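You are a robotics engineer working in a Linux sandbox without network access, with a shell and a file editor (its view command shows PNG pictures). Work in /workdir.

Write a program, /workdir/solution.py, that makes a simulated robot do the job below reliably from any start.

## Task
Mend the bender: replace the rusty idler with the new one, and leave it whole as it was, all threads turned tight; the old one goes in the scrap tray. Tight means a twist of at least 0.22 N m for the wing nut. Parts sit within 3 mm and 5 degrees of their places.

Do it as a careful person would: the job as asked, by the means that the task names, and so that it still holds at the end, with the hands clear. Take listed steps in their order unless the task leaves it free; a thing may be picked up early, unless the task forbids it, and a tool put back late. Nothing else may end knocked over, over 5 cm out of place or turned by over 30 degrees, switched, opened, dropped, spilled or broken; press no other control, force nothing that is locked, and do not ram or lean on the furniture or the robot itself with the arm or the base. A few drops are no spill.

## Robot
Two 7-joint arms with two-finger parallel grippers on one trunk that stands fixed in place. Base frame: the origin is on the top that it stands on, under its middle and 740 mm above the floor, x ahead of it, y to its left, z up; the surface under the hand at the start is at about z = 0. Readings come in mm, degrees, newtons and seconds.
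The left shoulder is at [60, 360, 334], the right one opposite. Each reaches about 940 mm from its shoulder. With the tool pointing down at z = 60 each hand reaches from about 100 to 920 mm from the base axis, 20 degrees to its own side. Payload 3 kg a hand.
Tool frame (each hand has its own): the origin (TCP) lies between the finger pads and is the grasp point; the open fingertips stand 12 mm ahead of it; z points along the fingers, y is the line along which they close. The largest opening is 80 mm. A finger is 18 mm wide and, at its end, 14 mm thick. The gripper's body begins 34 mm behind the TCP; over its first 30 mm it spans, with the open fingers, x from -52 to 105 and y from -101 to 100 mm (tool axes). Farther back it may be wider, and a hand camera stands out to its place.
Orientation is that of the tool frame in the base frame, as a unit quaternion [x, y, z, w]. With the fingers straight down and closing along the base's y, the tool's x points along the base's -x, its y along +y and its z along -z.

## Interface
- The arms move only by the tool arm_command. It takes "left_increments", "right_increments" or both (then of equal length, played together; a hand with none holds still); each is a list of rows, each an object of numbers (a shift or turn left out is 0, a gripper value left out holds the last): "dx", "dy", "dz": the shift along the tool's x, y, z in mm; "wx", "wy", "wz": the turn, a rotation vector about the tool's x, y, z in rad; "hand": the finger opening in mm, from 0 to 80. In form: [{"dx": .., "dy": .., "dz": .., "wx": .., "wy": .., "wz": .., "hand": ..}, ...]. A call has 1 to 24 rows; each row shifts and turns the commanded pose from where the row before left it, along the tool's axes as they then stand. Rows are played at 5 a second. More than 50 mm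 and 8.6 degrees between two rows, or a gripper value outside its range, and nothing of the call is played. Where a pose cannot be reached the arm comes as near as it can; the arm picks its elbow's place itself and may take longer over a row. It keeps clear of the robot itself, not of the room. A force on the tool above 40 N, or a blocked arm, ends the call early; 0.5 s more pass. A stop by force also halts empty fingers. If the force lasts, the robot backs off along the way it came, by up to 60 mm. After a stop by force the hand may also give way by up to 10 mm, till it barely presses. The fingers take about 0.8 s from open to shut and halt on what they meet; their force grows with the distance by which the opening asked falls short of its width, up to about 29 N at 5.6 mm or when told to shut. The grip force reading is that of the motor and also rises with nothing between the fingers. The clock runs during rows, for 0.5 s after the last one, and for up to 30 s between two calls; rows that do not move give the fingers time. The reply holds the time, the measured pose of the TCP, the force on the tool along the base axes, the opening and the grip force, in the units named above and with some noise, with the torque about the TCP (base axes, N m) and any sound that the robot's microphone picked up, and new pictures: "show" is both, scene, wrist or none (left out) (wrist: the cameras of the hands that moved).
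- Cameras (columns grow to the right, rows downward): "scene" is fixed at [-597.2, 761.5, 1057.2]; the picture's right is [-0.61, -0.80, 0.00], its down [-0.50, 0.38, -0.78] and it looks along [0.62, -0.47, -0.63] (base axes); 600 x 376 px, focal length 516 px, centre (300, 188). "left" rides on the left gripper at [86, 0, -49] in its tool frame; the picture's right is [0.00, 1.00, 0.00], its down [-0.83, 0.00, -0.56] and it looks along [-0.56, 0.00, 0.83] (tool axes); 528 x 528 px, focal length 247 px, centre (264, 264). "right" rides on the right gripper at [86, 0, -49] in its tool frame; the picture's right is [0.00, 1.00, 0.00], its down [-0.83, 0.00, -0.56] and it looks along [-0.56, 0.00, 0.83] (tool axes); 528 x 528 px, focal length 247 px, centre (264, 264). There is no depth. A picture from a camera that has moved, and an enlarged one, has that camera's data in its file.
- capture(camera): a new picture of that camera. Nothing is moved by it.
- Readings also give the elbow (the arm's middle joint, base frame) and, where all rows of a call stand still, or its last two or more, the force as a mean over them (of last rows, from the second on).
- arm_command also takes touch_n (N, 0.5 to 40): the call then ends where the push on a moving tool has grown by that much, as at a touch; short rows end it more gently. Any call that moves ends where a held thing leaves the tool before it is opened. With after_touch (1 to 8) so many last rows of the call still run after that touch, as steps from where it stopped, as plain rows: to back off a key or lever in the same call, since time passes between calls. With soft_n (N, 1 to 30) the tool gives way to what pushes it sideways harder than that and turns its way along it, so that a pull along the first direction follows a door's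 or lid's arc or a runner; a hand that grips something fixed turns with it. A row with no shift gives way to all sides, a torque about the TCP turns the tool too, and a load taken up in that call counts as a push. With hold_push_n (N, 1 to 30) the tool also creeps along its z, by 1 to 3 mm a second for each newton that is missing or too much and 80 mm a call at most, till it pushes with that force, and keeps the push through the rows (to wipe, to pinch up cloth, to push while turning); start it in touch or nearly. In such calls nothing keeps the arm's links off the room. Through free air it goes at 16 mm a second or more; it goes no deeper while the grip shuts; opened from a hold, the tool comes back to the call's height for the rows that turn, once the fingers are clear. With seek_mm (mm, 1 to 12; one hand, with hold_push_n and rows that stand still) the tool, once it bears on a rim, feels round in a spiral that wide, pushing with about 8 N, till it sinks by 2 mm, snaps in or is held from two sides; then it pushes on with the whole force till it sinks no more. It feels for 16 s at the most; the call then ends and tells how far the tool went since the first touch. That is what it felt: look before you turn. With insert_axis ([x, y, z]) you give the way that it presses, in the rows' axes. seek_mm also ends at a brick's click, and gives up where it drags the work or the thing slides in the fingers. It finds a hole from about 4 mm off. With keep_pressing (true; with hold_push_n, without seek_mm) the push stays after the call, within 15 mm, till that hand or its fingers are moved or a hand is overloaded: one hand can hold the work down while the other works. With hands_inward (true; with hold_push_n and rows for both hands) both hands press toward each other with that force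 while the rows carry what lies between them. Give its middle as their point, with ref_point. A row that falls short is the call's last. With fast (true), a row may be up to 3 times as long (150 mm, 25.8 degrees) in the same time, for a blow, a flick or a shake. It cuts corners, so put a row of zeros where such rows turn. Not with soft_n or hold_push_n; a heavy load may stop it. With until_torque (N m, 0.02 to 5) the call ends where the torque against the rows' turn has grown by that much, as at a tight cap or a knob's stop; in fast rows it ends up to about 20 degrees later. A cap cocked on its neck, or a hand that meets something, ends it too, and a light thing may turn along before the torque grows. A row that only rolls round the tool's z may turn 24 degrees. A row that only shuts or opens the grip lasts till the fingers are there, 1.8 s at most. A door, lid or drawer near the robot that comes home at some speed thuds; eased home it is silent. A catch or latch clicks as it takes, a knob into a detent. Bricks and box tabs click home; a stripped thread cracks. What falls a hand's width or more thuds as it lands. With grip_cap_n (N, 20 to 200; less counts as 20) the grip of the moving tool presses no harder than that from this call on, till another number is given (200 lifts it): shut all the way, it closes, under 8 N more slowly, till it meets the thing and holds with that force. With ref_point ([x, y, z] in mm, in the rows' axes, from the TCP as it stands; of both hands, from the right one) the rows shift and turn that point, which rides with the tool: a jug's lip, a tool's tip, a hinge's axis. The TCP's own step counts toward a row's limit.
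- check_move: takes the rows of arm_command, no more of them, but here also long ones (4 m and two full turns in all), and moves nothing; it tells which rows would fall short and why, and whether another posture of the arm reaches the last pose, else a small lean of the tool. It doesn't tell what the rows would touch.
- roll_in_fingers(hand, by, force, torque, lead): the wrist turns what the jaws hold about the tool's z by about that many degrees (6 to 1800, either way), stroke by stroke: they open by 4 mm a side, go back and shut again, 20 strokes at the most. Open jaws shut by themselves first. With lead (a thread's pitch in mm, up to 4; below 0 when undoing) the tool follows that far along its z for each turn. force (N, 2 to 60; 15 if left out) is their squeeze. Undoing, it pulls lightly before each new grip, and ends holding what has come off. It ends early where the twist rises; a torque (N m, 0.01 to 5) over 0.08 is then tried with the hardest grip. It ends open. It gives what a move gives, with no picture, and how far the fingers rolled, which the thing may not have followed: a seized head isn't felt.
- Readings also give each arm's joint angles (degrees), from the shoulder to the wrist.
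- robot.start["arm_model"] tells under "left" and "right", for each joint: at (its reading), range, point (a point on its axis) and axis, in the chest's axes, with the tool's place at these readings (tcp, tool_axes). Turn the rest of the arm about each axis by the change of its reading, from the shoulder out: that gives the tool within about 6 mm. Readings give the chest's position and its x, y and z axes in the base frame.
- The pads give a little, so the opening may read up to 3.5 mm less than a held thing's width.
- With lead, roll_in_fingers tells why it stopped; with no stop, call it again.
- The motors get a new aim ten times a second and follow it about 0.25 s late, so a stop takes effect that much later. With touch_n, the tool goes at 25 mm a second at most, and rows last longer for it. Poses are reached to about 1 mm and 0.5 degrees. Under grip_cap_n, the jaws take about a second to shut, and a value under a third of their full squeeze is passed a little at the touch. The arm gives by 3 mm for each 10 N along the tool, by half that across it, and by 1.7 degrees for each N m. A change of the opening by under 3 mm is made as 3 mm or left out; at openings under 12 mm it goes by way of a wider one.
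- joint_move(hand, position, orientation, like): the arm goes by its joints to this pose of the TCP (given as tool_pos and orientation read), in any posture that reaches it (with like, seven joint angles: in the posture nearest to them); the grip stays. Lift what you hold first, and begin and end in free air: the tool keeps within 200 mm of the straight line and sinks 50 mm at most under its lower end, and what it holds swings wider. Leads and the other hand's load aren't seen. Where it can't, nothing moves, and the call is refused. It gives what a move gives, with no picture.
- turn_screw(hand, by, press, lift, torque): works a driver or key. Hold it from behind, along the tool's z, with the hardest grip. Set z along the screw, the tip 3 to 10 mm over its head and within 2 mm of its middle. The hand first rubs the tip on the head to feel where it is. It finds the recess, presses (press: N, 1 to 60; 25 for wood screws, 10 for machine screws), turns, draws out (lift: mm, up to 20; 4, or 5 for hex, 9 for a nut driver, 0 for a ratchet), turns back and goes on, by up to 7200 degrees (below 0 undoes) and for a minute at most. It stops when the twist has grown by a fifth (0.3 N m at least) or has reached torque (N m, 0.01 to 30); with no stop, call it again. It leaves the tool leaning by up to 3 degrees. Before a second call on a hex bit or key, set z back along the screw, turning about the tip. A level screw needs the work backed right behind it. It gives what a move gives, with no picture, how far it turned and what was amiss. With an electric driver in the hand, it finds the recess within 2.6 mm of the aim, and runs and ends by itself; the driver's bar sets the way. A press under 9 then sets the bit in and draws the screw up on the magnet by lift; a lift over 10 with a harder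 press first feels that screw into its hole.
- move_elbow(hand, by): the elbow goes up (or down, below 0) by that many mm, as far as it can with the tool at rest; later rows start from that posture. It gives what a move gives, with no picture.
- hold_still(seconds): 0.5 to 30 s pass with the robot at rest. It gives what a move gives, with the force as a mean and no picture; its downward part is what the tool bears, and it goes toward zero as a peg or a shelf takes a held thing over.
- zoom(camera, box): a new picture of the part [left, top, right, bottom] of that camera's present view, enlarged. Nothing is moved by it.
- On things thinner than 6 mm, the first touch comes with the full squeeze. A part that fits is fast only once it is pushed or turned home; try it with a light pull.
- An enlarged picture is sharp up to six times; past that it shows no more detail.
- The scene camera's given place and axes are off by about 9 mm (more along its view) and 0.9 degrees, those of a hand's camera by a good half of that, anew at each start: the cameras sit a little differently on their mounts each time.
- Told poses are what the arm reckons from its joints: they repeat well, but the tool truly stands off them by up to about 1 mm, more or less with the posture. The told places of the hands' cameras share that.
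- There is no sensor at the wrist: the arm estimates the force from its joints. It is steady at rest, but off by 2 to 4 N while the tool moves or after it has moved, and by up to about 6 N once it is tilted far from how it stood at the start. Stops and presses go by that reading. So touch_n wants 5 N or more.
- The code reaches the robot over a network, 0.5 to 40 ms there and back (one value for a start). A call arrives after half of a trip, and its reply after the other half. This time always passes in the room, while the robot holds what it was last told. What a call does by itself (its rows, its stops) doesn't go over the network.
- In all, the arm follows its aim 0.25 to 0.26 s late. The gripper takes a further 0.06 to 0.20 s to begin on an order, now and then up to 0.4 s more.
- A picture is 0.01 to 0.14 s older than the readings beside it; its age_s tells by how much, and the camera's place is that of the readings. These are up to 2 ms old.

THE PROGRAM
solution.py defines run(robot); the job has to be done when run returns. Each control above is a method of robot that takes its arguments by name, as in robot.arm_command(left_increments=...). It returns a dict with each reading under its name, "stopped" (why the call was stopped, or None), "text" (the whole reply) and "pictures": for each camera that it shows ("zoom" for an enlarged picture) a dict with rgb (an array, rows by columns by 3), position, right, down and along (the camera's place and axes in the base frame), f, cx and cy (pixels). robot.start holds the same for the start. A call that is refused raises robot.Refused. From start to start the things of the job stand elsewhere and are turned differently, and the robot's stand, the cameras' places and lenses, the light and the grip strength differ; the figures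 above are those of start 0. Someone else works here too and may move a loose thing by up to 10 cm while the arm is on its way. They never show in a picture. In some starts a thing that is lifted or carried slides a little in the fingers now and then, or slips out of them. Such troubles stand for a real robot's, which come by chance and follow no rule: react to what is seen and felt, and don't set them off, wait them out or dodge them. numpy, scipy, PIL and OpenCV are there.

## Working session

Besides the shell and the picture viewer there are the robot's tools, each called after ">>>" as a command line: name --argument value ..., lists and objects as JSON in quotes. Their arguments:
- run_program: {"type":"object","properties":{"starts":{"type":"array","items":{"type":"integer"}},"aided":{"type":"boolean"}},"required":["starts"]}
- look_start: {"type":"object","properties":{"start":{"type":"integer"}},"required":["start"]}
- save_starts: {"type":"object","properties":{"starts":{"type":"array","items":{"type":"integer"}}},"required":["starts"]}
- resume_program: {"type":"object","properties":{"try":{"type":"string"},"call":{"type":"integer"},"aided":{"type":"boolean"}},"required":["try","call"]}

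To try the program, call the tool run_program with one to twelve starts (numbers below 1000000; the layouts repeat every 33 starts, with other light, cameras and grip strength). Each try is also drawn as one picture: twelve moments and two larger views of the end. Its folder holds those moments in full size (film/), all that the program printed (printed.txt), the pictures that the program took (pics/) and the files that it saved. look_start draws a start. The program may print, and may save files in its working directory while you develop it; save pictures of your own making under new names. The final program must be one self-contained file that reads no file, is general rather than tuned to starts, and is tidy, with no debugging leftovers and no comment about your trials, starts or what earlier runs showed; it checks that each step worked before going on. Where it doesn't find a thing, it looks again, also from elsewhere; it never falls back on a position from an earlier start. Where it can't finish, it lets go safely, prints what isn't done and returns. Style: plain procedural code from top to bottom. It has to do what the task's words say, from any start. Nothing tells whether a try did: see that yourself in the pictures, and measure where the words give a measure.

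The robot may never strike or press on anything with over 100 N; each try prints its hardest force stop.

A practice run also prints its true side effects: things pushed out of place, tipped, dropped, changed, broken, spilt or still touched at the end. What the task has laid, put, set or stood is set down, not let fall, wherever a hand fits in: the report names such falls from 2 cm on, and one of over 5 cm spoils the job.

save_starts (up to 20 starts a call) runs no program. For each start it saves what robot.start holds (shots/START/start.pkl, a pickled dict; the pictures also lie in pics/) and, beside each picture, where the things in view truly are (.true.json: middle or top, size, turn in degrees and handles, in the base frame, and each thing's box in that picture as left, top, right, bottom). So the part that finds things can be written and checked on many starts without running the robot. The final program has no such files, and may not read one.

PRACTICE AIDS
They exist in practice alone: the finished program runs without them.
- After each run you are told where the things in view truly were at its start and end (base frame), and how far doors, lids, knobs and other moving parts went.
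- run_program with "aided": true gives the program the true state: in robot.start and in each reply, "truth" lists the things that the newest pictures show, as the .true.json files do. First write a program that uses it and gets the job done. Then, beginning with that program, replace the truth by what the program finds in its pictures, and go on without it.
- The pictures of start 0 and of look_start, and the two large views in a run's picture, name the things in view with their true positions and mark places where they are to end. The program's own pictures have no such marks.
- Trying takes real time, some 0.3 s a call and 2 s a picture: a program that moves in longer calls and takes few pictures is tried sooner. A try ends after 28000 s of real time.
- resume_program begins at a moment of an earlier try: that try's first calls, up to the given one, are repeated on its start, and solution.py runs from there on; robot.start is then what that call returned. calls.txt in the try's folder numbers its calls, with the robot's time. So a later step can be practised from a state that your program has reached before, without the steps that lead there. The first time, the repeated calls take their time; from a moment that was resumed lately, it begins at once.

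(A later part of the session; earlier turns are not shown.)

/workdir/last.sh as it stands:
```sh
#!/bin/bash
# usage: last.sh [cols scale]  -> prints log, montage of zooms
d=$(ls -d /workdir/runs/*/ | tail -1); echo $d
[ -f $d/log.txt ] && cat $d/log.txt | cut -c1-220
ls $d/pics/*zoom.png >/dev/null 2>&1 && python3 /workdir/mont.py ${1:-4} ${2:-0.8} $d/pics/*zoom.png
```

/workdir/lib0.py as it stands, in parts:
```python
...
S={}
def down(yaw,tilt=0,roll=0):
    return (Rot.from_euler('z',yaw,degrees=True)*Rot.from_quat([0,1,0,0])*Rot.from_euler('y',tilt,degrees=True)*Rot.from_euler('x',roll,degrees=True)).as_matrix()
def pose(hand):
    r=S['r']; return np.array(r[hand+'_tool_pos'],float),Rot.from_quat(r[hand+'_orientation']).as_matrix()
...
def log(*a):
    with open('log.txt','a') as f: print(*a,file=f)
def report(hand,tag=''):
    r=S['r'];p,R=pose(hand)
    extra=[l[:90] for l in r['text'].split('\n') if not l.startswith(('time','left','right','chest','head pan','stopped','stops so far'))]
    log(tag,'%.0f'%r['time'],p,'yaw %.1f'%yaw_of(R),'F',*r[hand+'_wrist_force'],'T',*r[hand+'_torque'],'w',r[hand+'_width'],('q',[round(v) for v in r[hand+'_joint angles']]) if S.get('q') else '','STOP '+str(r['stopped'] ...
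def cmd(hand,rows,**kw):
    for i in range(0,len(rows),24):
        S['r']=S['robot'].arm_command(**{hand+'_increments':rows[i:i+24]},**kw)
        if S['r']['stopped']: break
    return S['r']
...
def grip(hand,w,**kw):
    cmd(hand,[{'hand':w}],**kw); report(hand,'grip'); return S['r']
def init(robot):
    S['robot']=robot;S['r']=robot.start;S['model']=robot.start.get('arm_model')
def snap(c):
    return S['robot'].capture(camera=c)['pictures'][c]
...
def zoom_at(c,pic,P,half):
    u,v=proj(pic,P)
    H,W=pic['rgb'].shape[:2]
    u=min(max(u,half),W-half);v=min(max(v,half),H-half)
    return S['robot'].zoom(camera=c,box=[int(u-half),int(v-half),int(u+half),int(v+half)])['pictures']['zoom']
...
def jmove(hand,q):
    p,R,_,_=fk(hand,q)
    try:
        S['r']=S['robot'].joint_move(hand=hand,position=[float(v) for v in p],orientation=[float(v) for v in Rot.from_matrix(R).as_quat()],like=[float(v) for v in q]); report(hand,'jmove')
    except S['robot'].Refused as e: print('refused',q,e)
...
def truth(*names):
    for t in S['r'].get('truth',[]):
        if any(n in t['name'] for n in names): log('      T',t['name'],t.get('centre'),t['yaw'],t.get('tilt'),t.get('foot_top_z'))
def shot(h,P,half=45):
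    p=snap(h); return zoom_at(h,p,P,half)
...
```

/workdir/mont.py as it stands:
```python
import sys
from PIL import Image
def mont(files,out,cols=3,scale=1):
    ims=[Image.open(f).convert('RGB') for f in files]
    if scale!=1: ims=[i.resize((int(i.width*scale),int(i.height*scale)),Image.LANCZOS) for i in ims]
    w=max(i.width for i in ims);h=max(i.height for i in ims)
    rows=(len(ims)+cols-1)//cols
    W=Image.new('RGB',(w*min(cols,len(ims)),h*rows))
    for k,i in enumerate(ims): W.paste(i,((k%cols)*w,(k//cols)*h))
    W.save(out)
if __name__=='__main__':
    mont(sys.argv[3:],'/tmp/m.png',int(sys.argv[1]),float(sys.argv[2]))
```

>>> resume_program --try "013_start17" --call 207 --aided true

```text
start 17: the program ran to its end; ended at 263 s after 19 calls; force stops 0; side effects: none; picture: runs/016_start17/film.png
truly, at the start (base frame, mm): idler middle [156.0, 42.0, 31.0], turned -90.0 degrees; idler middle [102.0, 223.0, 15.0], turned -9.0 degrees; top plate middle [172.0, 0.0, 57.0], turned -90.0 degrees; crank middle [225.0, 0.0, 100.0], turned 0.0 degrees; shaft cap middle [187.0, 0.0, 102.0], turned -90.0 degrees; rusty idler middle [156.0, -42.0, 31.0], turned -90.0 degrees; scrap tray top [210.0, -320.0, 4.0], turned -90.0 degrees; leaflet middle [458.0, 242.0, 133.0], turned -105.0 degrees; rolled hoop middle [490.0, -300.0, 10.0], turned -90.0 degrees; rolled hoop middle [510.0, -460.0, 10.0], turned -90.0 degrees
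truly, at the end (base frame, mm): idler middle [156.0, 42.0, 31.0], turned -90.0 degrees; idler middle [102.0, 223.0, 15.0], turned -9.0 degrees; drive roller middle [186.0, 0.0, 59.0], turned -90.0 degrees; top plate middle [172.0, 0.0, 57.0], turned -90.0 degrees; crank middle [321.0, -70.0, 30.0], turned 0.0 degrees; wing nut middle [170.0, 92.0, 71.0], turned 32.0 degrees; wing nut middle [170.0, -92.0, 65.0], turned -90.0 degrees; shaft cap middle [370.0, -170.0, 10.0], turned -90.0 degrees; rusty idler middle [156.0, -42.0, 31.0], turned -90.0 degrees; scrap tray top [210.0, -320.0, 4.0], turned -90.0 degrees; leaflet middle [458.0, 242.0, 133.0], turned -105.0 degrees; scrap tray middle [210.0, -320.0, 15.0], turned -90.0 degrees
```

```bash
cd /workdir; ./last.sh 3 1.1 | tail -5; d=$(ls -d /workdir/runs/*/ | tail -1); python3 mont.py 3 1.1 $(ls $d/pics/*zoom.png | tail -4); ls $d/pics/*zoom.json | tail -4; cat $(ls $d/pics/*zoom.json | tail -3|head -1)
```

```text
move 250 [290.6  -0.1 300.6] yaw 90.0 F -3.2 -0.3 -1.3 T 0.06 -0.45 -0.05 w 49.6   
move 252 [329.5 401.3 419.7] yaw -0.0 F 3.2 -1.9 2.5 T 0.14 0.29 0.04 w 79.9   
move 255 [330.  329.4 400.3] yaw -90.0 F 4.5 -3.5 3.4 T 0.08 0.48 0.33 w 79.9   
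move 258 [290.3   0.1 300. ] yaw -0.5 F -2.9 0.1 -1.8 T 0.11 -0.26 0.05 w 49.6   
move 263 [290.2   0.  299.9] yaw 98.9 F -1.4 0.1 -1.1 T 0.06 -0.22 0.14 w 49.6   
/workdir/runs/016_start17//pics/256_zoom.json
/workdir/runs/016_start17//pics/259_zoom.json
/workdir/runs/016_start17//pics/262_zoom.json
/workdir/runs/016_start17//pics/264_zoom.json
{"position": [330.1, 364.2, 493.7], "right": [1.0, 0.0017, 0.0031], "down": [0.002, -0.9951, -0.099], "along": [0.0029, 0.099, -0.9951], "f": 593.6, "cx": 518.4, "cy": -105.6, "age_s": 0.041}
```

View /tmp/m.png

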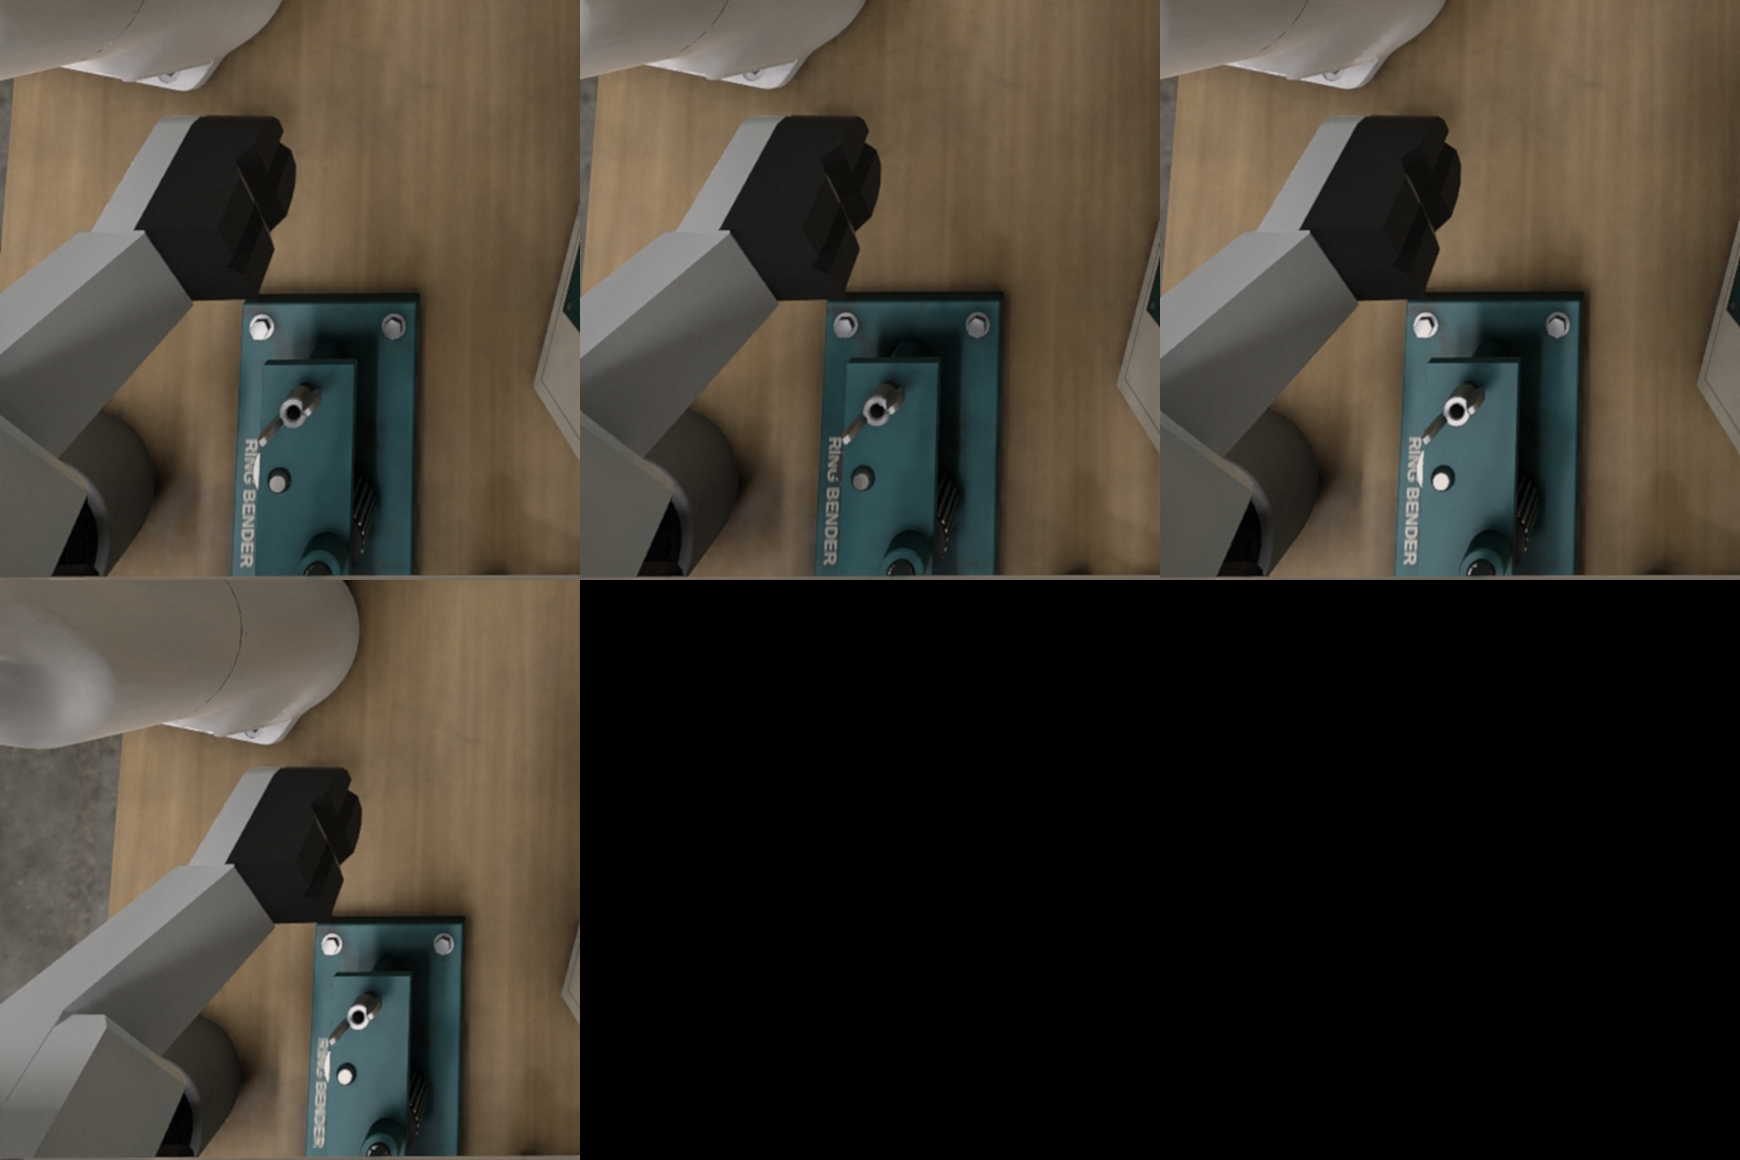

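```bash
cd /workdir; cat >> lib0.py <<'E'
A={}
def arm_sync(h,yaw=None):
    p,R=pose(h)
    y=np.degrees(np.arctan2(-R[0,1],R[1,1]))
    ref=A[h]['yaw'] if yaw is None and h in A else (yaw or 0)
    y=ref+(y-ref+180)%360-180
    A[h]=dict(p=p,R=R,yaw=y,tilt=np.degrees(np.arctan2(R[2,0],-R[2,2])))
def path_rows(h,way,step=45,turn=8):
    a=A[h];p,R,yaw,tilt=a['p'],a['R'],a['yaw'],a['tilt'];rows=[]
    for p1,y1,t1 in way:
        p1=np.array(p1,float)
        n=int(max(1,np.ceil(np.linalg.norm(p1-p)/step),np.ceil(np.hypot(y1-yaw,t1-tilt)/turn)))
        d=(p1-p)/n
        for i in range(1,n+1):
            R1=down(yaw+(y1-yaw)*i/n,tilt+(t1-tilt)*i/n)
            rows.append(dict(zip(('dx','dy','dz','wx','wy','wz'),map(float,np.r_[R.T@d,Rot.from_matrix(R.T@R1).as_rotvec()]))));R=R1
        p,yaw,tilt=p1,y1,t1
    return rows
def go(h,p,yaw=None,tilt=None,step=45,turn=8,grip=None,**kw):
    a=A[h];yaw=a['yaw'] if yaw is None else yaw;tilt=a['tilt'] if tilt is None else tilt
    rows=path_rows(h,[(p,yaw,tilt)],step,turn)
    if grip is not None: rows[0]['hand']=grip
    cmd(h,rows,**kw);report(h,'go')
    A[h]=dict(p=np.array(p,float),R=down(yaw,tilt),yaw=yaw,tilt=tilt)
    if S['r']['stopped'] or 'hold_push_n' in kw or np.linalg.norm(pose(h)[0]-p)>4: arm_sync(h)
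    return S['r']
def can(h,way):
    r=S['robot'].check_move(**{h+'_increments':path_rows(h,way,500,40)})
    return 'every row' in r['text'],r['text']
E
cat > t.py <<'E'
def run(robot):
    init(robot); h='right';arm_sync('left',0);arm_sync('right',0);S['q']=1
    go('left',[400,500,450]);go(h,[400,-150,350],90)
    go('left',[300,400,430],-90,-45)
    go(h,[300,100,300],90)
    p=snap('left');zoom_at('left',p,[300,100,360],130)
    go(h,[300,100,300],0)
    p=snap('left');zoom_at('left',p,[300,100,360],130)
    go('left',[300,400,430],-30,0)
    go('left',[250,700,430],30,0)
    jmove('left',[62,0,-125,105,0,75,-30])
    go(h,[230,150,250],180)
    B=np.array([60,360.])
    for T in [(166,401),(177,328),(181,350),(188,414),(206,415),(231,393),(71,230),(98,229),(63,205),(0,214),(10,149),(29,167),(41,141)]:
        out=np.degrees(np.arctan2(T[1]-360,T[0]-60));res=[]
        for tilt in (0,-20,30,45,60):
            ok=[]
            for d in (-30,0,30,60):
                yaw=(out+d+(180 if tilt<=0 else 0)+45)%360-45
                P=np.r_[T,22.];z=down(yaw,tilt)[:,2];u=np.array([np.cos(np.radians(out+d)),np.sin(np.radians(out+d)),0])
                g,t=can(h,[([230,150,250],yaw,tilt),(P+u*50+[0,0,150],yaw,tilt),(P+u*50+[0,0,40],yaw,tilt),(P,yaw,tilt)])
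                ok.append('%d:%s'%(yaw,'OK' if g else t.split('short by ')[1].split('.')[0]+('*' if len(re.search(r'short: row ([\d, ]+)',t).group(1).split(','))>1 else '')))
            res.append('t%d '%tilt+' '.join(ok))
        log(T,' | '.join(res))
E
cat lib0.py t.py > solution.py
```

```text
(no output)
```

>>> run_program --starts '[15]'

```text
start 15: the program ran to its end; ended at 31 s after 273 calls; force stops 0; side effects: none; picture: runs/017_start15/film.png
truly, at the start (base frame, mm): idler middle [106.0, 192.0, 31.0], turned -90.0 degrees; idler middle [166.0, 401.0, 15.0], turned -87.0 degrees; top plate middle [122.0, 150.0, 57.0], turned -90.0 degrees; crank middle [175.0, 150.0, 100.0], turned 0.0 degrees; wing nut middle [120.0, 242.0, 65.0], turned -90.0 degrees; wing nut middle [120.0, 58.0, 65.0], turned -90.0 degrees; shaft cap middle [137.0, 150.0, 102.0], turned -90.0 degrees; rusty idler middle [106.0, 108.0, 31.0], turned -90.0 degrees; scrap tray top [160.0, -170.0, 4.0], turned -90.0 degrees; rolled hoop middle [460.0, -310.0, 10.0], turned -90.0 degrees; rolled hoop middle [440.0, -150.0, 10.0], turned -90.0 degrees; leaflet middle [408.0, 394.0, 133.0], turned -81.0 degrees; scrap tray middle [160.0, -170.0, 15.0], turned -90.0 degrees
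truly, at the end (base frame, mm): idler middle [106.0, 192.0, 31.0], turned -90.0 degrees; idler middle [166.0, 401.0, 15.0], turned -87.0 degrees; drive roller middle [136.0, 150.0, 59.0], turned -90.0 degrees; top plate middle [122.0, 150.0, 57.0], turned -90.0 degrees; crank middle [175.0, 150.0, 100.0], turned 0.0 degrees; wing nut middle [120.0, 242.0, 65.0], turned -90.0 degrees; wing nut middle [120.0, 58.0, 65.0], turned -90.0 degrees; shaft cap middle [137.0, 150.0, 102.0], turned -90.0 degrees; rusty idler middle [106.0, 108.0, 31.0], turned -90.0 degrees; scrap tray top [160.0, -170.0, 4.0], turned -90.0 degrees; leaflet middle [408.0, 394.0, 133.0], turned -81.0 degrees; scrap tray middle [160.0, -170.0, 15.0], turned -90.0 degrees; rolled hoop middle [440.0, -150.0, 10.0], turned -90.0 degrees
```

```bash
cd /workdir; ./last.sh 3 1.3
```

```text
/workdir/runs/017_start15/
go 1 [399.4 499.6 450.3] yaw 0.2 F -1.1 -0.6 -1.0 T -0.04 -0.23 -0.2 w 80.0 ('q', [-19, -35, -2, 135, -1, 80, -21])  
go 4 [ 399.2 -149.6  349.3] yaw 90.2 F -0.7 -0.5 -0.4 T 0.06 -0.26 0.11 w 80.0 ('q', [26, -27, 5, 143, 2, 64, -60])  
go 7 [299.5 399.2 430.1] yaw -89.8 F -0.8 -1.1 0.0 T 0.07 0.1 -0.24 w 80.0 ('q', [14, -63, -38, 151, 12, 90, -95])  
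go 9 [299.6 100.7 299.9] yaw 89.8 F -1.9 -0.6 -1.2 T 0.09 -0.13 0.14 w 80.0 ('q', [36, -3, 26, 127, 1, 56, -28])  
go 12 [300.  100.  299.6] yaw -0.1 F -1.1 1.5 -0.9 T -0.17 -0.11 0.11 w 80.0 ('q', [34, -3, 28, 127, 2, 56, 61])  
go 15 [300.1 399.5 429.5] yaw -29.9 F -1.5 0.4 1.0 T -0.31 -0.25 -0.03 w 80.0 ('q', [-13, -60, 2, 151, 2, 88, -42])  
go 17 [249.6 700.  429.9] yaw 30.3 F -0.7 -1.4 -0.2 T 0.09 -0.16 -0.1 w 80.0 ('q', [-39, -32, -17, 134, -10, 77, -22])  
jmove 20 [315.7 861.6 423.2] yaw 33.0 F 0.2 0.2 -0.3 T -0.17 0.02 -0.37 w 80.0 ('q', [37, 0, -100, 105, 0, 75, -30])  
go 26 [230.5 150.2 249.2] yaw -179.8 F -1.2 0.1 1.2 T 0.02 -0.08 0.15 w 80.0 ('q', [38, 5, 34, 126, -4, 50, -106])  
(166, 401) t0 171:21* 201:124* 231:159* 261:175* | t-20 171:41 201:33* 231:158* 261:204* | t30 -8:43* 21:59* 51:173* 81:223* | t45 -8:31 21:97* 51:182* 81:235* | t60 -8:46* 21:134* 51:234* 81:268*
(177, 328) t0 134:52 164:44 194:21* 224:71* | t-20 134:28 164:20 194:27 224:65* | t30 314:58 -15:52 14:57 44:36* | t45 314:133* -15:19 14:49* 44:93* | t60 314:2* -15:OK 14:34* 44:146*
(181, 350) t0 145:51 175:43 205:66* 235:103* | t-20 145:27 175:19 205:25 235:103* | t30 -34:56 -4:51 25:20* 55:123* | t45 -34:23 -4:19 25:63* 55:138* | t60 -34:OK -4:OK 25:103* 55:192*
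(188, 414) t0 172:110* 202:119* 232:160* 262:179* | t-20 172:OK 202:57* 232:159* 262:208* | t30 -7:12* 22:84* 52:173* 82:229* | t45 -7:12* 22:123* 52:201* 82:232* | t60 -7:27* 22:160* 52:253* 82:288*
(206, 415) t0 170:84* 200:25* 230:144* 260:171* | t-20 170:OK 200:58* 230:143* 260:197* | t30 -9:25 20:85* 50:144* 80:214* | t45 -9:12* 20:123* 50:200* 80:242* | t60 -9:25* 20:158* 50:250* 80:277*
(231, 393) t0 160:OK 190:OK 220:24* 250:124* | t-20 160:OK 190:26* 220:77* 250:137* | t30 -19:OK 10:46* 40:113* 70:166* | t45 -19:OK 10:78* 40:165* 70:204* | t60 -19:OK 10:106* 40:210* 70:256*
(71, 230) t0 64:37 94:32 124:37 154:57* | t-20 64:13 94:8 124:15 154:51 | t30 244:44 274:40 304:43 -25:44 | t45 244:28* 274:7 304:9 -25:45 | t60 244:58* 274:47* 304:OK -25:47
(98, 229) t0 76:31 106:25 136:31 166:47* | t-20 76:7 106:OK 136:7 166:45 | t30 256:36 286:35 -43:36 -13:36 | t45 256:OK 286:OK -43:OK -13:37 | t60 256:32* 286:OK -43:OK -13:37
(63, 205) t0 61:8 91:OK 121:OK 151:55 | t-20 61:OK 91:OK 121:OK 151:28 | t30 241:78* 271:9 301:4 -28:17 | t45 241:52* 271:OK 301:OK -28:4 | t60 241:76* 271:80* 301:OK -28:OK
(0, 214) t0 37:172* 67:23* 97:5 127:49 | t-20 37:81* 67:31* 97:OK 127:27 | t30 217:106* 247:41* 277:11 307:13 | t45 217:153* 247:91* 277:47* 307:OK | t60 217:218* 247:109* 277:109* 307:OK
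(10, 149) t0 46:22* 76:27* 106:20 136:11 | t-20 46:39* 76:39* 106:27 136:8* | t30 226:98* 256:36* 286:27* -43:34* | t45 226:150* 256:75* 286:38* -43:46* | t60 226:185* 256:100* 286:44* -43:53*
(29, 167) t0 50:55 80:84 110:OK 140:OK | t-20 50:8* 80:8* 110:OK 140:OK | t30 230:68* 260:107* 290:47 -39:OK | t45 230:119* 260:41* 290:111* -39:OK | t60 230:149* 260:69* 290:10* -39:36
(41, 141) t0 55:31* 85:63 115:OK 145:OK | t-20 55:71* 85:31* 115:53 145:OK | t30 235:56* 265:30* 295:102* -34:12 | t45 235:90* 265:49* 295:3* -34:25 | t60 235:111* 265:58* 295:8* -34:40
```

View /tmp/m.png

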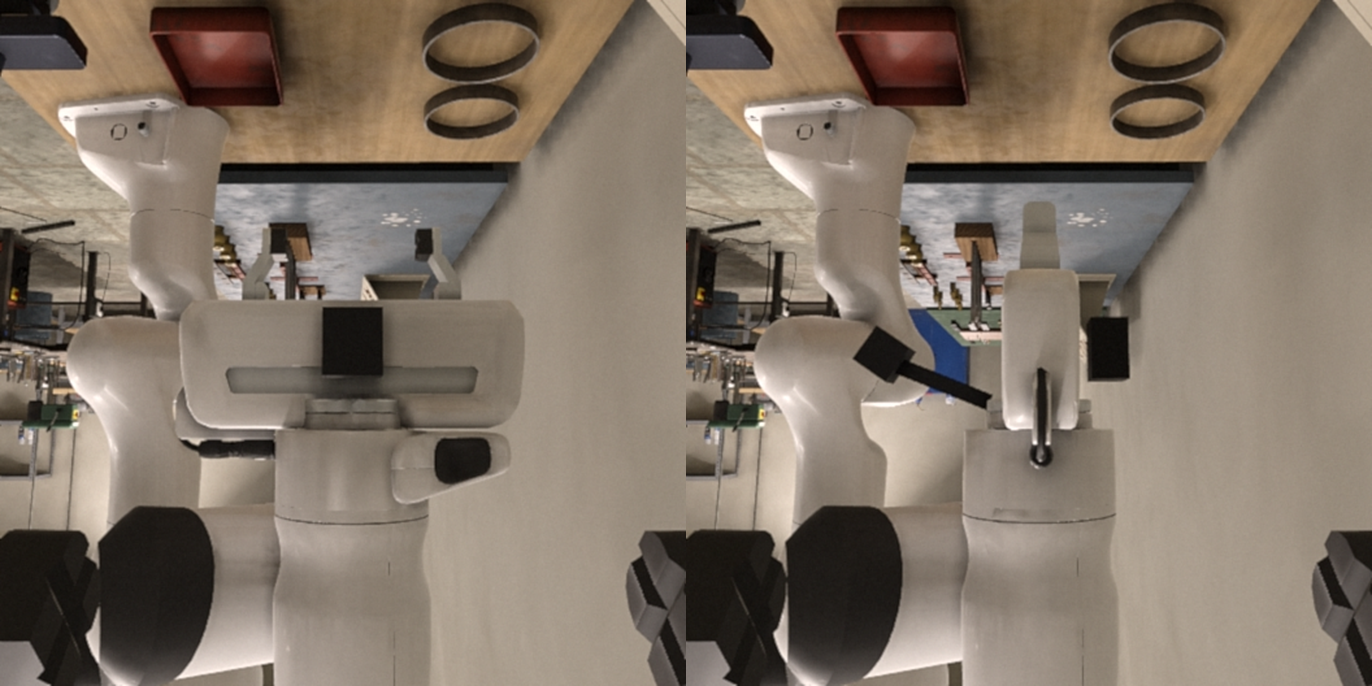

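```bash
cd /workdir; cat > dev.py <<'E'
import json,glob,numpy as np
from PIL import Image
np.set_printoptions(precision=1,suppress=True,linewidth=160)
def load(f):
    d=json.load(open(f[:-4]+'.json'))
    d={k:(np.array(v,float) if isinstance(v,list) else v) for k,v in d.items()}
    d['rgb']=np.array(Image.open(f).convert('RGB'));return d
def ray(p,u,v): return p['along']+p['right']*(u-p['cx'])/p['f']+p['down']*(v-p['cy'])/p['f']
def hit(p,u,v,axis,val):
    r=ray(p,u,v);return p['position']+r*(val-p['position'][axis])/r[axis]
E
python3 -c "
from dev import *
fs=sorted(glob.glob('runs/017_start15/pics/*zoom.png'));p=load(fs[1]);q=load(fs[0])
def t(u,v,y=100):
    P=hit(p,(u-686)/1.3,v/1.3,1,y);return np.array([300-P[0],P[2]-300])
for n,a in dict(tip=(1039,202,140),cam1=(877,327,112),cam2=(853,358,112),cam3=(892,383,112),cam4=(915,351,112),stalk=(990,402,104),b1=(1088,318,115),b2=(1129,380,115),e1=(1003,272,200),e2=(1079,272,200),e3=(1003,425,200),fl=(965,430,100),fl2=(1114,520,100)).items(): print(n,t(*a))
for n,a in dict(b1=(323,308,152),b2=(383,375,152),e=(182,302,118),e2=(523,425,125),grip=(510,445,140),grip2=(500,485,140),f=(262,230,109),f2=(243,298,109)).items():
    P=hit(q,a[0]/1.3,a[1]/1.3,1,a[2]);print(n,P-[300,100,300])
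"
cat > t.py <<'E'
def run(robot):
    init(robot); h='right';arm_sync('left',0);arm_sync('right',30);S['q']=1
    C=np.array([170,0,0.])
    def undo(N,n,z):
        for i in range(n):
            cmd(h,[{'hand':52}]+[{'wz':np.radians(22.5)}]*8+[{},{'hand':0}]+[{'wz':-np.radians(22.5),'dz':-.5/8}]*8)
        report(h,'x');arm_sync(h)
    def put(P,yaw):
        go(h,np.r_[A[h]['p'][:2],160]);go(h,np.r_[P[:2],160],yaw);go(h,P+[0,0,15]);go(h,P-[0,0,6],touch_n=6);grip(h,70);go(h,np.r_[P[:2],160])
    grip(h,52);go(h,C+[0,92,75],212);grip(h,0);undo(0,2,0)
    cmd(h,[{'dz':-4}]*4);arm_sync(h);put(C+[170,-110,15],90)
    go(h,C+[0,-92,160],180);go(h,C+[0,-92,72],grip=52);grip(h,0);go(h,C+[0,-92,72],180)
    grip(h,52);go(h,C+[0,-92,72],90);grip(h,0);go(h,C+[0,-92,72],270);undo(0,12,0)
    cmd(h,[{'dz':-4}]*4);arm_sync(h);put(C+[250,-110,15],90)
    S['r']=robot.move_elbow(hand=h,by=200);report(h,'elbow')
    go(h,C+[16,0,160],90);go(h,C+[16,0,125]);shot(h,C+[0,0,50],130)
    go(h,C+[16,0,71],grip=50);grip(h,0);shot(h,C+[0,0,50],130);truth('plate')
    S['r']=robot.hold_still(seconds=1);report(h,'hold')
    go(h,C+[16,0,90],step=3);go(h,C+[16,0,135],step=8);S['r']=robot.hold_still(seconds=1);report(h,'hold');shot(h,C+[0,0,110],130);truth('plate','drive')
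    put(C+[130,70,24],90);truth('plate');shot(h,C+[116,70,5],130)
    go(h,C+[0,0,160],90);shot(h,C+[0,0,30],130)
    go(h,C+[20,0,130],180);shot(h,C+[0,0,30],180)
    go(h,C+[0,-42,130],180);shot(h,C+[-14,-42,30],70)
E
cat lib0.py t.py > solution.py
```

```text
tip [ -5.1 -16. ]
cam1 [90.2 52. ]
cam2 [103.3  70.3]
cam3 [79.9 84.8]
cam4 [67.2 66.1]
stalk [23.3 95.4]
b1 [-34.3  46.7]
b2 [-57.5  82.9]
e1 [12.5 38.3]
e2 [-22.7  38.2]
e3 [ 11.8 107.7]
fl [ 38.1 111.6]
fl2 [-49.  162.4]
b1 [-11.1  52.   47.1]
b2 [20.5 52.  82.5]
e [-94.8  18.   38. ]
e2 [ 99.8  25.  108.2]
grip [ 88.3  40.  118.5]
grip2 [ 82.1  40.  139. ]
f [-50.2   9.   -8.5]
f2 [-60.5   9.   33.9]
```

>>> resume_program --try "013_start17" --call 207 --aided true

```text
start 17: the program ran to its end; ended at 403 s after 71 calls; force stops 2, the hardest at 57 N; side effects: none; picture: runs/018_start17/film.png
truly, at the start (base frame, mm): idler middle [156.0, 42.0, 31.0], turned -90.0 degrees; idler middle [102.0, 223.0, 15.0], turned -9.0 degrees; top plate middle [172.0, 0.0, 57.0], turned -90.0 degrees; crank middle [225.0, 0.0, 100.0], turned 0.0 degrees; shaft cap middle [187.0, 0.0, 102.0], turned -90.0 degrees; rusty idler middle [156.0, -42.0, 31.0], turned -90.0 degrees; scrap tray top [210.0, -320.0, 4.0], turned -90.0 degrees; leaflet middle [458.0, 242.0, 133.0], turned -105.0 degrees; rolled hoop middle [490.0, -300.0, 10.0], turned -90.0 degrees; rolled hoop middle [510.0, -460.0, 10.0], turned -90.0 degrees
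truly, at the end (base frame, mm): idler middle [156.0, 42.0, 31.0], turned -90.0 degrees; idler middle [102.0, 223.0, 15.0], turned -9.0 degrees; drive roller middle [186.0, 0.0, 59.0], turned -90.0 degrees; top plate middle [286.0, 69.0, 10.0], turned -90.0 degrees; crank middle [321.0, -70.0, 30.0], turned 0.0 degrees; rusty idler middle [156.0, -42.0, 31.0], turned -90.0 degrees; scrap tray top [210.0, -320.0, 4.0], turned -90.0 degrees; scrap tray middle [210.0, -320.0, 15.0], turned -90.0 degrees; leaflet middle [463.0, 241.0, 133.0], turned -104.0 degrees; rolled hoop middle [490.0, -300.0, 10.0], turned -90.0 degrees
```

```bash
cd /workdir; ./last.sh 3 1.1 | cut -c1-170; d=$(ls -d /workdir/runs/*/ | tail -1); python3 mont.py 3 1.1 $(ls $d/pics/*zoom.png | tail -7); tail -1 $d/calls.txt
```

```text
/workdir/runs/018_start17/
grip 244 [170.1  92.3  74.7] yaw 30.1 F -3.2 1.2 -1.4 T -0.2 -0.45 0.11 w 51.7 ('q', [49, 18, 24, 143, -20, 21, 60])  
go 249 [169.7  91.6  72.3] yaw -148.1 F -3.7 0.2 -2.7 T 0.0 -0.45 -0.01 w 51.7 ('q', [16, 31, 54, 140, -52, 32, -99])  
grip 250 [169.6  91.9  72.5] yaw -148.0 F -4.9 0.8 -2.4 T 0.14 -0.64 0.03 w 15.6 ('q', [16, 31, 54, 140, -52, 32, -99])  
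x 262 [170.4  92.2  74.2] yaw -147.8 F 0.5 2.3 -1.5 T 0.16 -0.34 0.03 w 15.6 ('q', [15, 32, 55, 140, -53, 32, -99])  
go 264 [170.3  91.5 160. ] yaw -148.1 F -0.5 -0.1 -2.5 T -0.07 -0.31 0.0 w 15.6 ('q', [-6, 22, 80, 142, -35, 39, -111])  
go 268 [ 339.9 -110.8  159.5] yaw 89.7 F -2.7 -0.9 -0.8 T -0.01 -0.29 -0.03 w 15.6 ('q', [-81, 20, 117, 159, -32, 34, -25])  
go 270 [ 338.9 -110.7   28.6] yaw 90.2 F -2.6 1.9 0.9 T -0.11 -0.32 0.09 w 15.6 ('q', [-3, 23, 32, 153, -59, 14, -5])  
go 271 [ 339.7 -110.3   12.6] yaw 90.2 F -2.6 0.5 -1.0 T -0.01 -0.32 -0.01 w 15.6 ('q', [1, 26, 28, 151, -64, 13, 0]) STOP in row 1 (right hand): the force on the tool ch
grip 272 [ 339.4 -110.9   12.5] yaw 89.7 F -3.5 0.6 0.3 T -0.05 -0.54 -0.03 w 70.4 ('q', [1, 26, 27, 151, -64, 13, 0])  
go 274 [ 339.2 -110.6  159.8] yaw 89.9 F -1.8 0.9 -2.1 T 0.0 -0.33 -0.07 w 70.4 ('q', [-16, -20, 64, 159, 32, 34, -71])  
go 277 [169.5 -90.9 159.3] yaw 180.0 F 0.2 0.0 -2.9 T 0.07 -0.01 -0.02 w 70.4 ('q', [33, -33, 47, 173, 40, 38, -139])  
go 279 [169.7 -91.5  71.5] yaw 179.5 F -1.1 1.0 -0.2 T -0.08 -0.22 0.09 w 52.4 ('q', [-7, -3, 82, 174, 22, 8, -127])  
grip 280 [169.6 -91.6  71.4] yaw 179.5 F -1.6 -1.8 2.4 T -0.23 -0.31 -0.02 w 38.4 ('q', [-7, -3, 82, 174, 22, 8, -127])  
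go 281 [169.6 -91.6  71.4] yaw 179.5 F -3.4 -2.2 1.3 T -0.16 -0.36 -0.09 w 38.4 ('q', [-7, -3, 82, 174, 22, 8, -127])  
grip 282 [169.6 -91.6  71.3] yaw 179.4 F -2.4 0.5 -1.6 T 0.08 -0.33 0.02 w 52.4 ('q', [-7, -3, 82, 174, 22, 8, -127])  
go 285 [169.8 -91.1  71.2] yaw 89.5 F -1.6 1.9 -2.2 T -0.23 -0.36 0.02 w 52.4 ('q', [-18, -8, 101, 171, 50, 11, -56])  
grip 286 [170.  -91.2  71.2] yaw 89.5 F -0.9 0.8 0.2 T -0.25 -0.3 0.01 w 15.6 ('q', [-18, -8, 101, 171, 50, 11, -56])  
go 292 [170.  -91.9  71.8] yaw -98.8 F -0.8 -1.0 -1.1 T 0.04 -0.18 -0.05 w 15.6 ('q', [-5, -3, 80, 174, 22, 8, -208]) STOP in row 23 (right hand): the force on the tool p
x 363 [169.9 -90.8  80.9] yaw -98.8 F -1.6 0.0 -0.7 T 0.13 -0.26 0.12 w 15.3 ('q', [20, -5, 56, 174, 24, 11, -210])  
go 365 [170.3 -89.2 160.3] yaw -98.8 F -2.8 -1.2 -1.7 T 0.26 -0.36 0.03 w 15.3 ('q', [46, -28, 29, 174, 23, 34, -209])  
go 370 [ 420.  -109.9  160.6] yaw 90.2 F -3.1 -0.5 -3.4 T -0.07 -0.48 -0.08 w 15.3 ('q', [-12, -1, 47, 149, 3, 31, -58])  
go 371 [ 420.1 -110.5   30.8] yaw 90.2 F -1.8 0.9 -1.0 T -0.01 -0.34 -0.04 w 15.3 ('q', [3, 25, 24, 145, -39, 15, -27])  
go 373 [ 420.3 -110.1   19.3] yaw 90.3 F -1.4 -0.2 0.1 T 0.11 -0.23 0.07 w 15.3 ('q', [5, 27, 22, 144, -41, 14, -26]) STOP in row 1 (right hand): the force on the tool ch
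grip 374 [ 420.3 -110.1   19.2] yaw 90.3 F -1.1 -0.1 -0.5 T 0.12 -0.22 0.06 w 70.0 ('q', [5, 27, 22, 144, -41, 14, -26])  
go 375 [ 419.4 -109.7  159.9] yaw 90.3 F -2.4 -1.1 -3.3 T 0.13 -0.31 0.06 w 70.0 ('q', [-16, -1, 51, 150, 3, 31, -58])  
elbow 376 [ 419.8 -109.6  159.8] yaw 90.3 F -2.4 -0.8 -3.0 T 0.1 -0.32 0.05 w 70.0 ('q', [-16, -1, 51, 149, 3, 31, -58])  
go 378 [185.6   0.8 160.7] yaw 89.7 F -1.9 0.6 -2.7 T -0.02 -0.21 0.03 w 70.0 ('q', [12, -19, 65, 158, 32, 34, -42])  
go 379 [186.1   1.  125.8] yaw 89.7 F -1.4 0.3 0.7 T 0.06 -0.09 0.03 w 70.0 ('q', [-2, -10, 77, 159, 23, 25, -35])  
go 380 [186.4   1.2  71.4] yaw 89.7 F 0.1 0.3 -0.9 T -0.06 -0.12 -0.18 w 50.3 ('q', [-50, -16, 130, 156, 42, 18, -50])  
grip 383 [186.4   1.   71.4] yaw 89.7 F -1.0 0.3 0.0 T -0.13 -0.21 -0.18 w 26.9 ('q', [-50, -16, 130, 156, 42, 18, -50])  
      T top plate [172.0, 0.0, 57.0] -90.0 0 [47.0, 67.0]
hold 384 [186.4   1.   71.4] yaw 89.7 F -0.9 0.3 0.0 T -0.16 -0.2 -0.16 w 26.9 ('q', [-50, -16, 130, 156, 42, 18, -50])  
go 387 [186.4   1.3  91. ] yaw 89.8 F -2.5 -0.2 -7.8 T 0.04 -0.29 0.0 w 26.9 ('q', [-41, -11, 119, 158, 32, 19, -42])  
go 389 [186.8   1.7 135.6] yaw 89.8 F -2.0 -1.5 -8.4 T 0.18 -0.45 0.12 w 26.9 ('q', [5, -12, 71, 159, 26, 27, -37])  
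hold 390 [186.7   1.5 135.3] yaw 89.8 F -2.1 -1.6 -8.4 T 0.18 -0.44 0.11 w 26.9 ('q', [5, -12, 71, 159, 26, 27, -37])  
      T drive roller [186.0, 0.0, 59.0] -90.0 0 [16.0, 102.0]
      T top plate [172.0, 0.0, 121.0] -90.0 0 [110.0, 132.0]
go 391 [186.6   0.6 159.4] yaw 89.8 F -3.5 0.4 -9.8 T -0.04 -0.53 -0.05 w 26.9 ('q', [12, -18, 64, 158, 31, 33, -41])  
go 393 [299.7  70.2 160.7] yaw 89.8 F -0.8 0.8 -8.5 T -0.1 -0.19 0.03 w 26.9 ('q', [-3, 15, 62, 138, -22, 36, -13])  
go 394 [300.9  69.6 117.7] yaw 89.8 F -0.9 2.8 -6.2 T -0.35 -0.21 0.02 w 26.9 ('q', [5, 22, 52, 138, -32, 32, -6]) STOP in row 3 (right hand): the force on the tool passe
go 395 [300.5  70.5 109.4] yaw 89.4 F -2.3 0.8 -8.3 T -0.05 -0.34 -0.03 w 26.9 ('q', [7, 23, 50, 137, -34, 32, -4]) STOP in row 1 (right hand): the force on the tool chan
grip 397 [300.8  70.8 109.4] yaw 89.4 F -2.0 0.6 -2.8 T -0.02 -0.29 -0.09 w 69.7 ('q', [7, 23, 50, 137, -34, 32, -5])  
go 398 [300.9  69.2 159.4] yaw 89.4 F 0.1 0.3 -1.9 T -0.03 -0.11 0.02 w 69.7 ('q', [-2, 15, 61, 138, -22, 36, -14])  
      T top plate [286.0, 69.0, 10.0] -90.0 0 [0.0, 20.0]
go 399 [171.5  -0.6 160.5] yaw 89.9 F -2.2 2.6 -0.9 T -0.31 -0.31 -0.08 w 69.7 ('q', [15, -20, 64, 159, 34, 34, -42])  
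go 402 [190.6  -0.3 130.4] yaw -179.7 F -0.6 -1.3 0.0 T 0.28 -0.01 0.07 w 69.7 ('q', [22, -5, 50, 159, 11, 25, -119])  
go 403 [171.2 -42.5 130.1] yaw -179.9 F -2.5 1.6 -1.5 T -0.13 -0.3 -0.06 w 69.7 ('q', [28, -14, 49, 166, 28, 26, -129])  
278 403.0 s zoom
```

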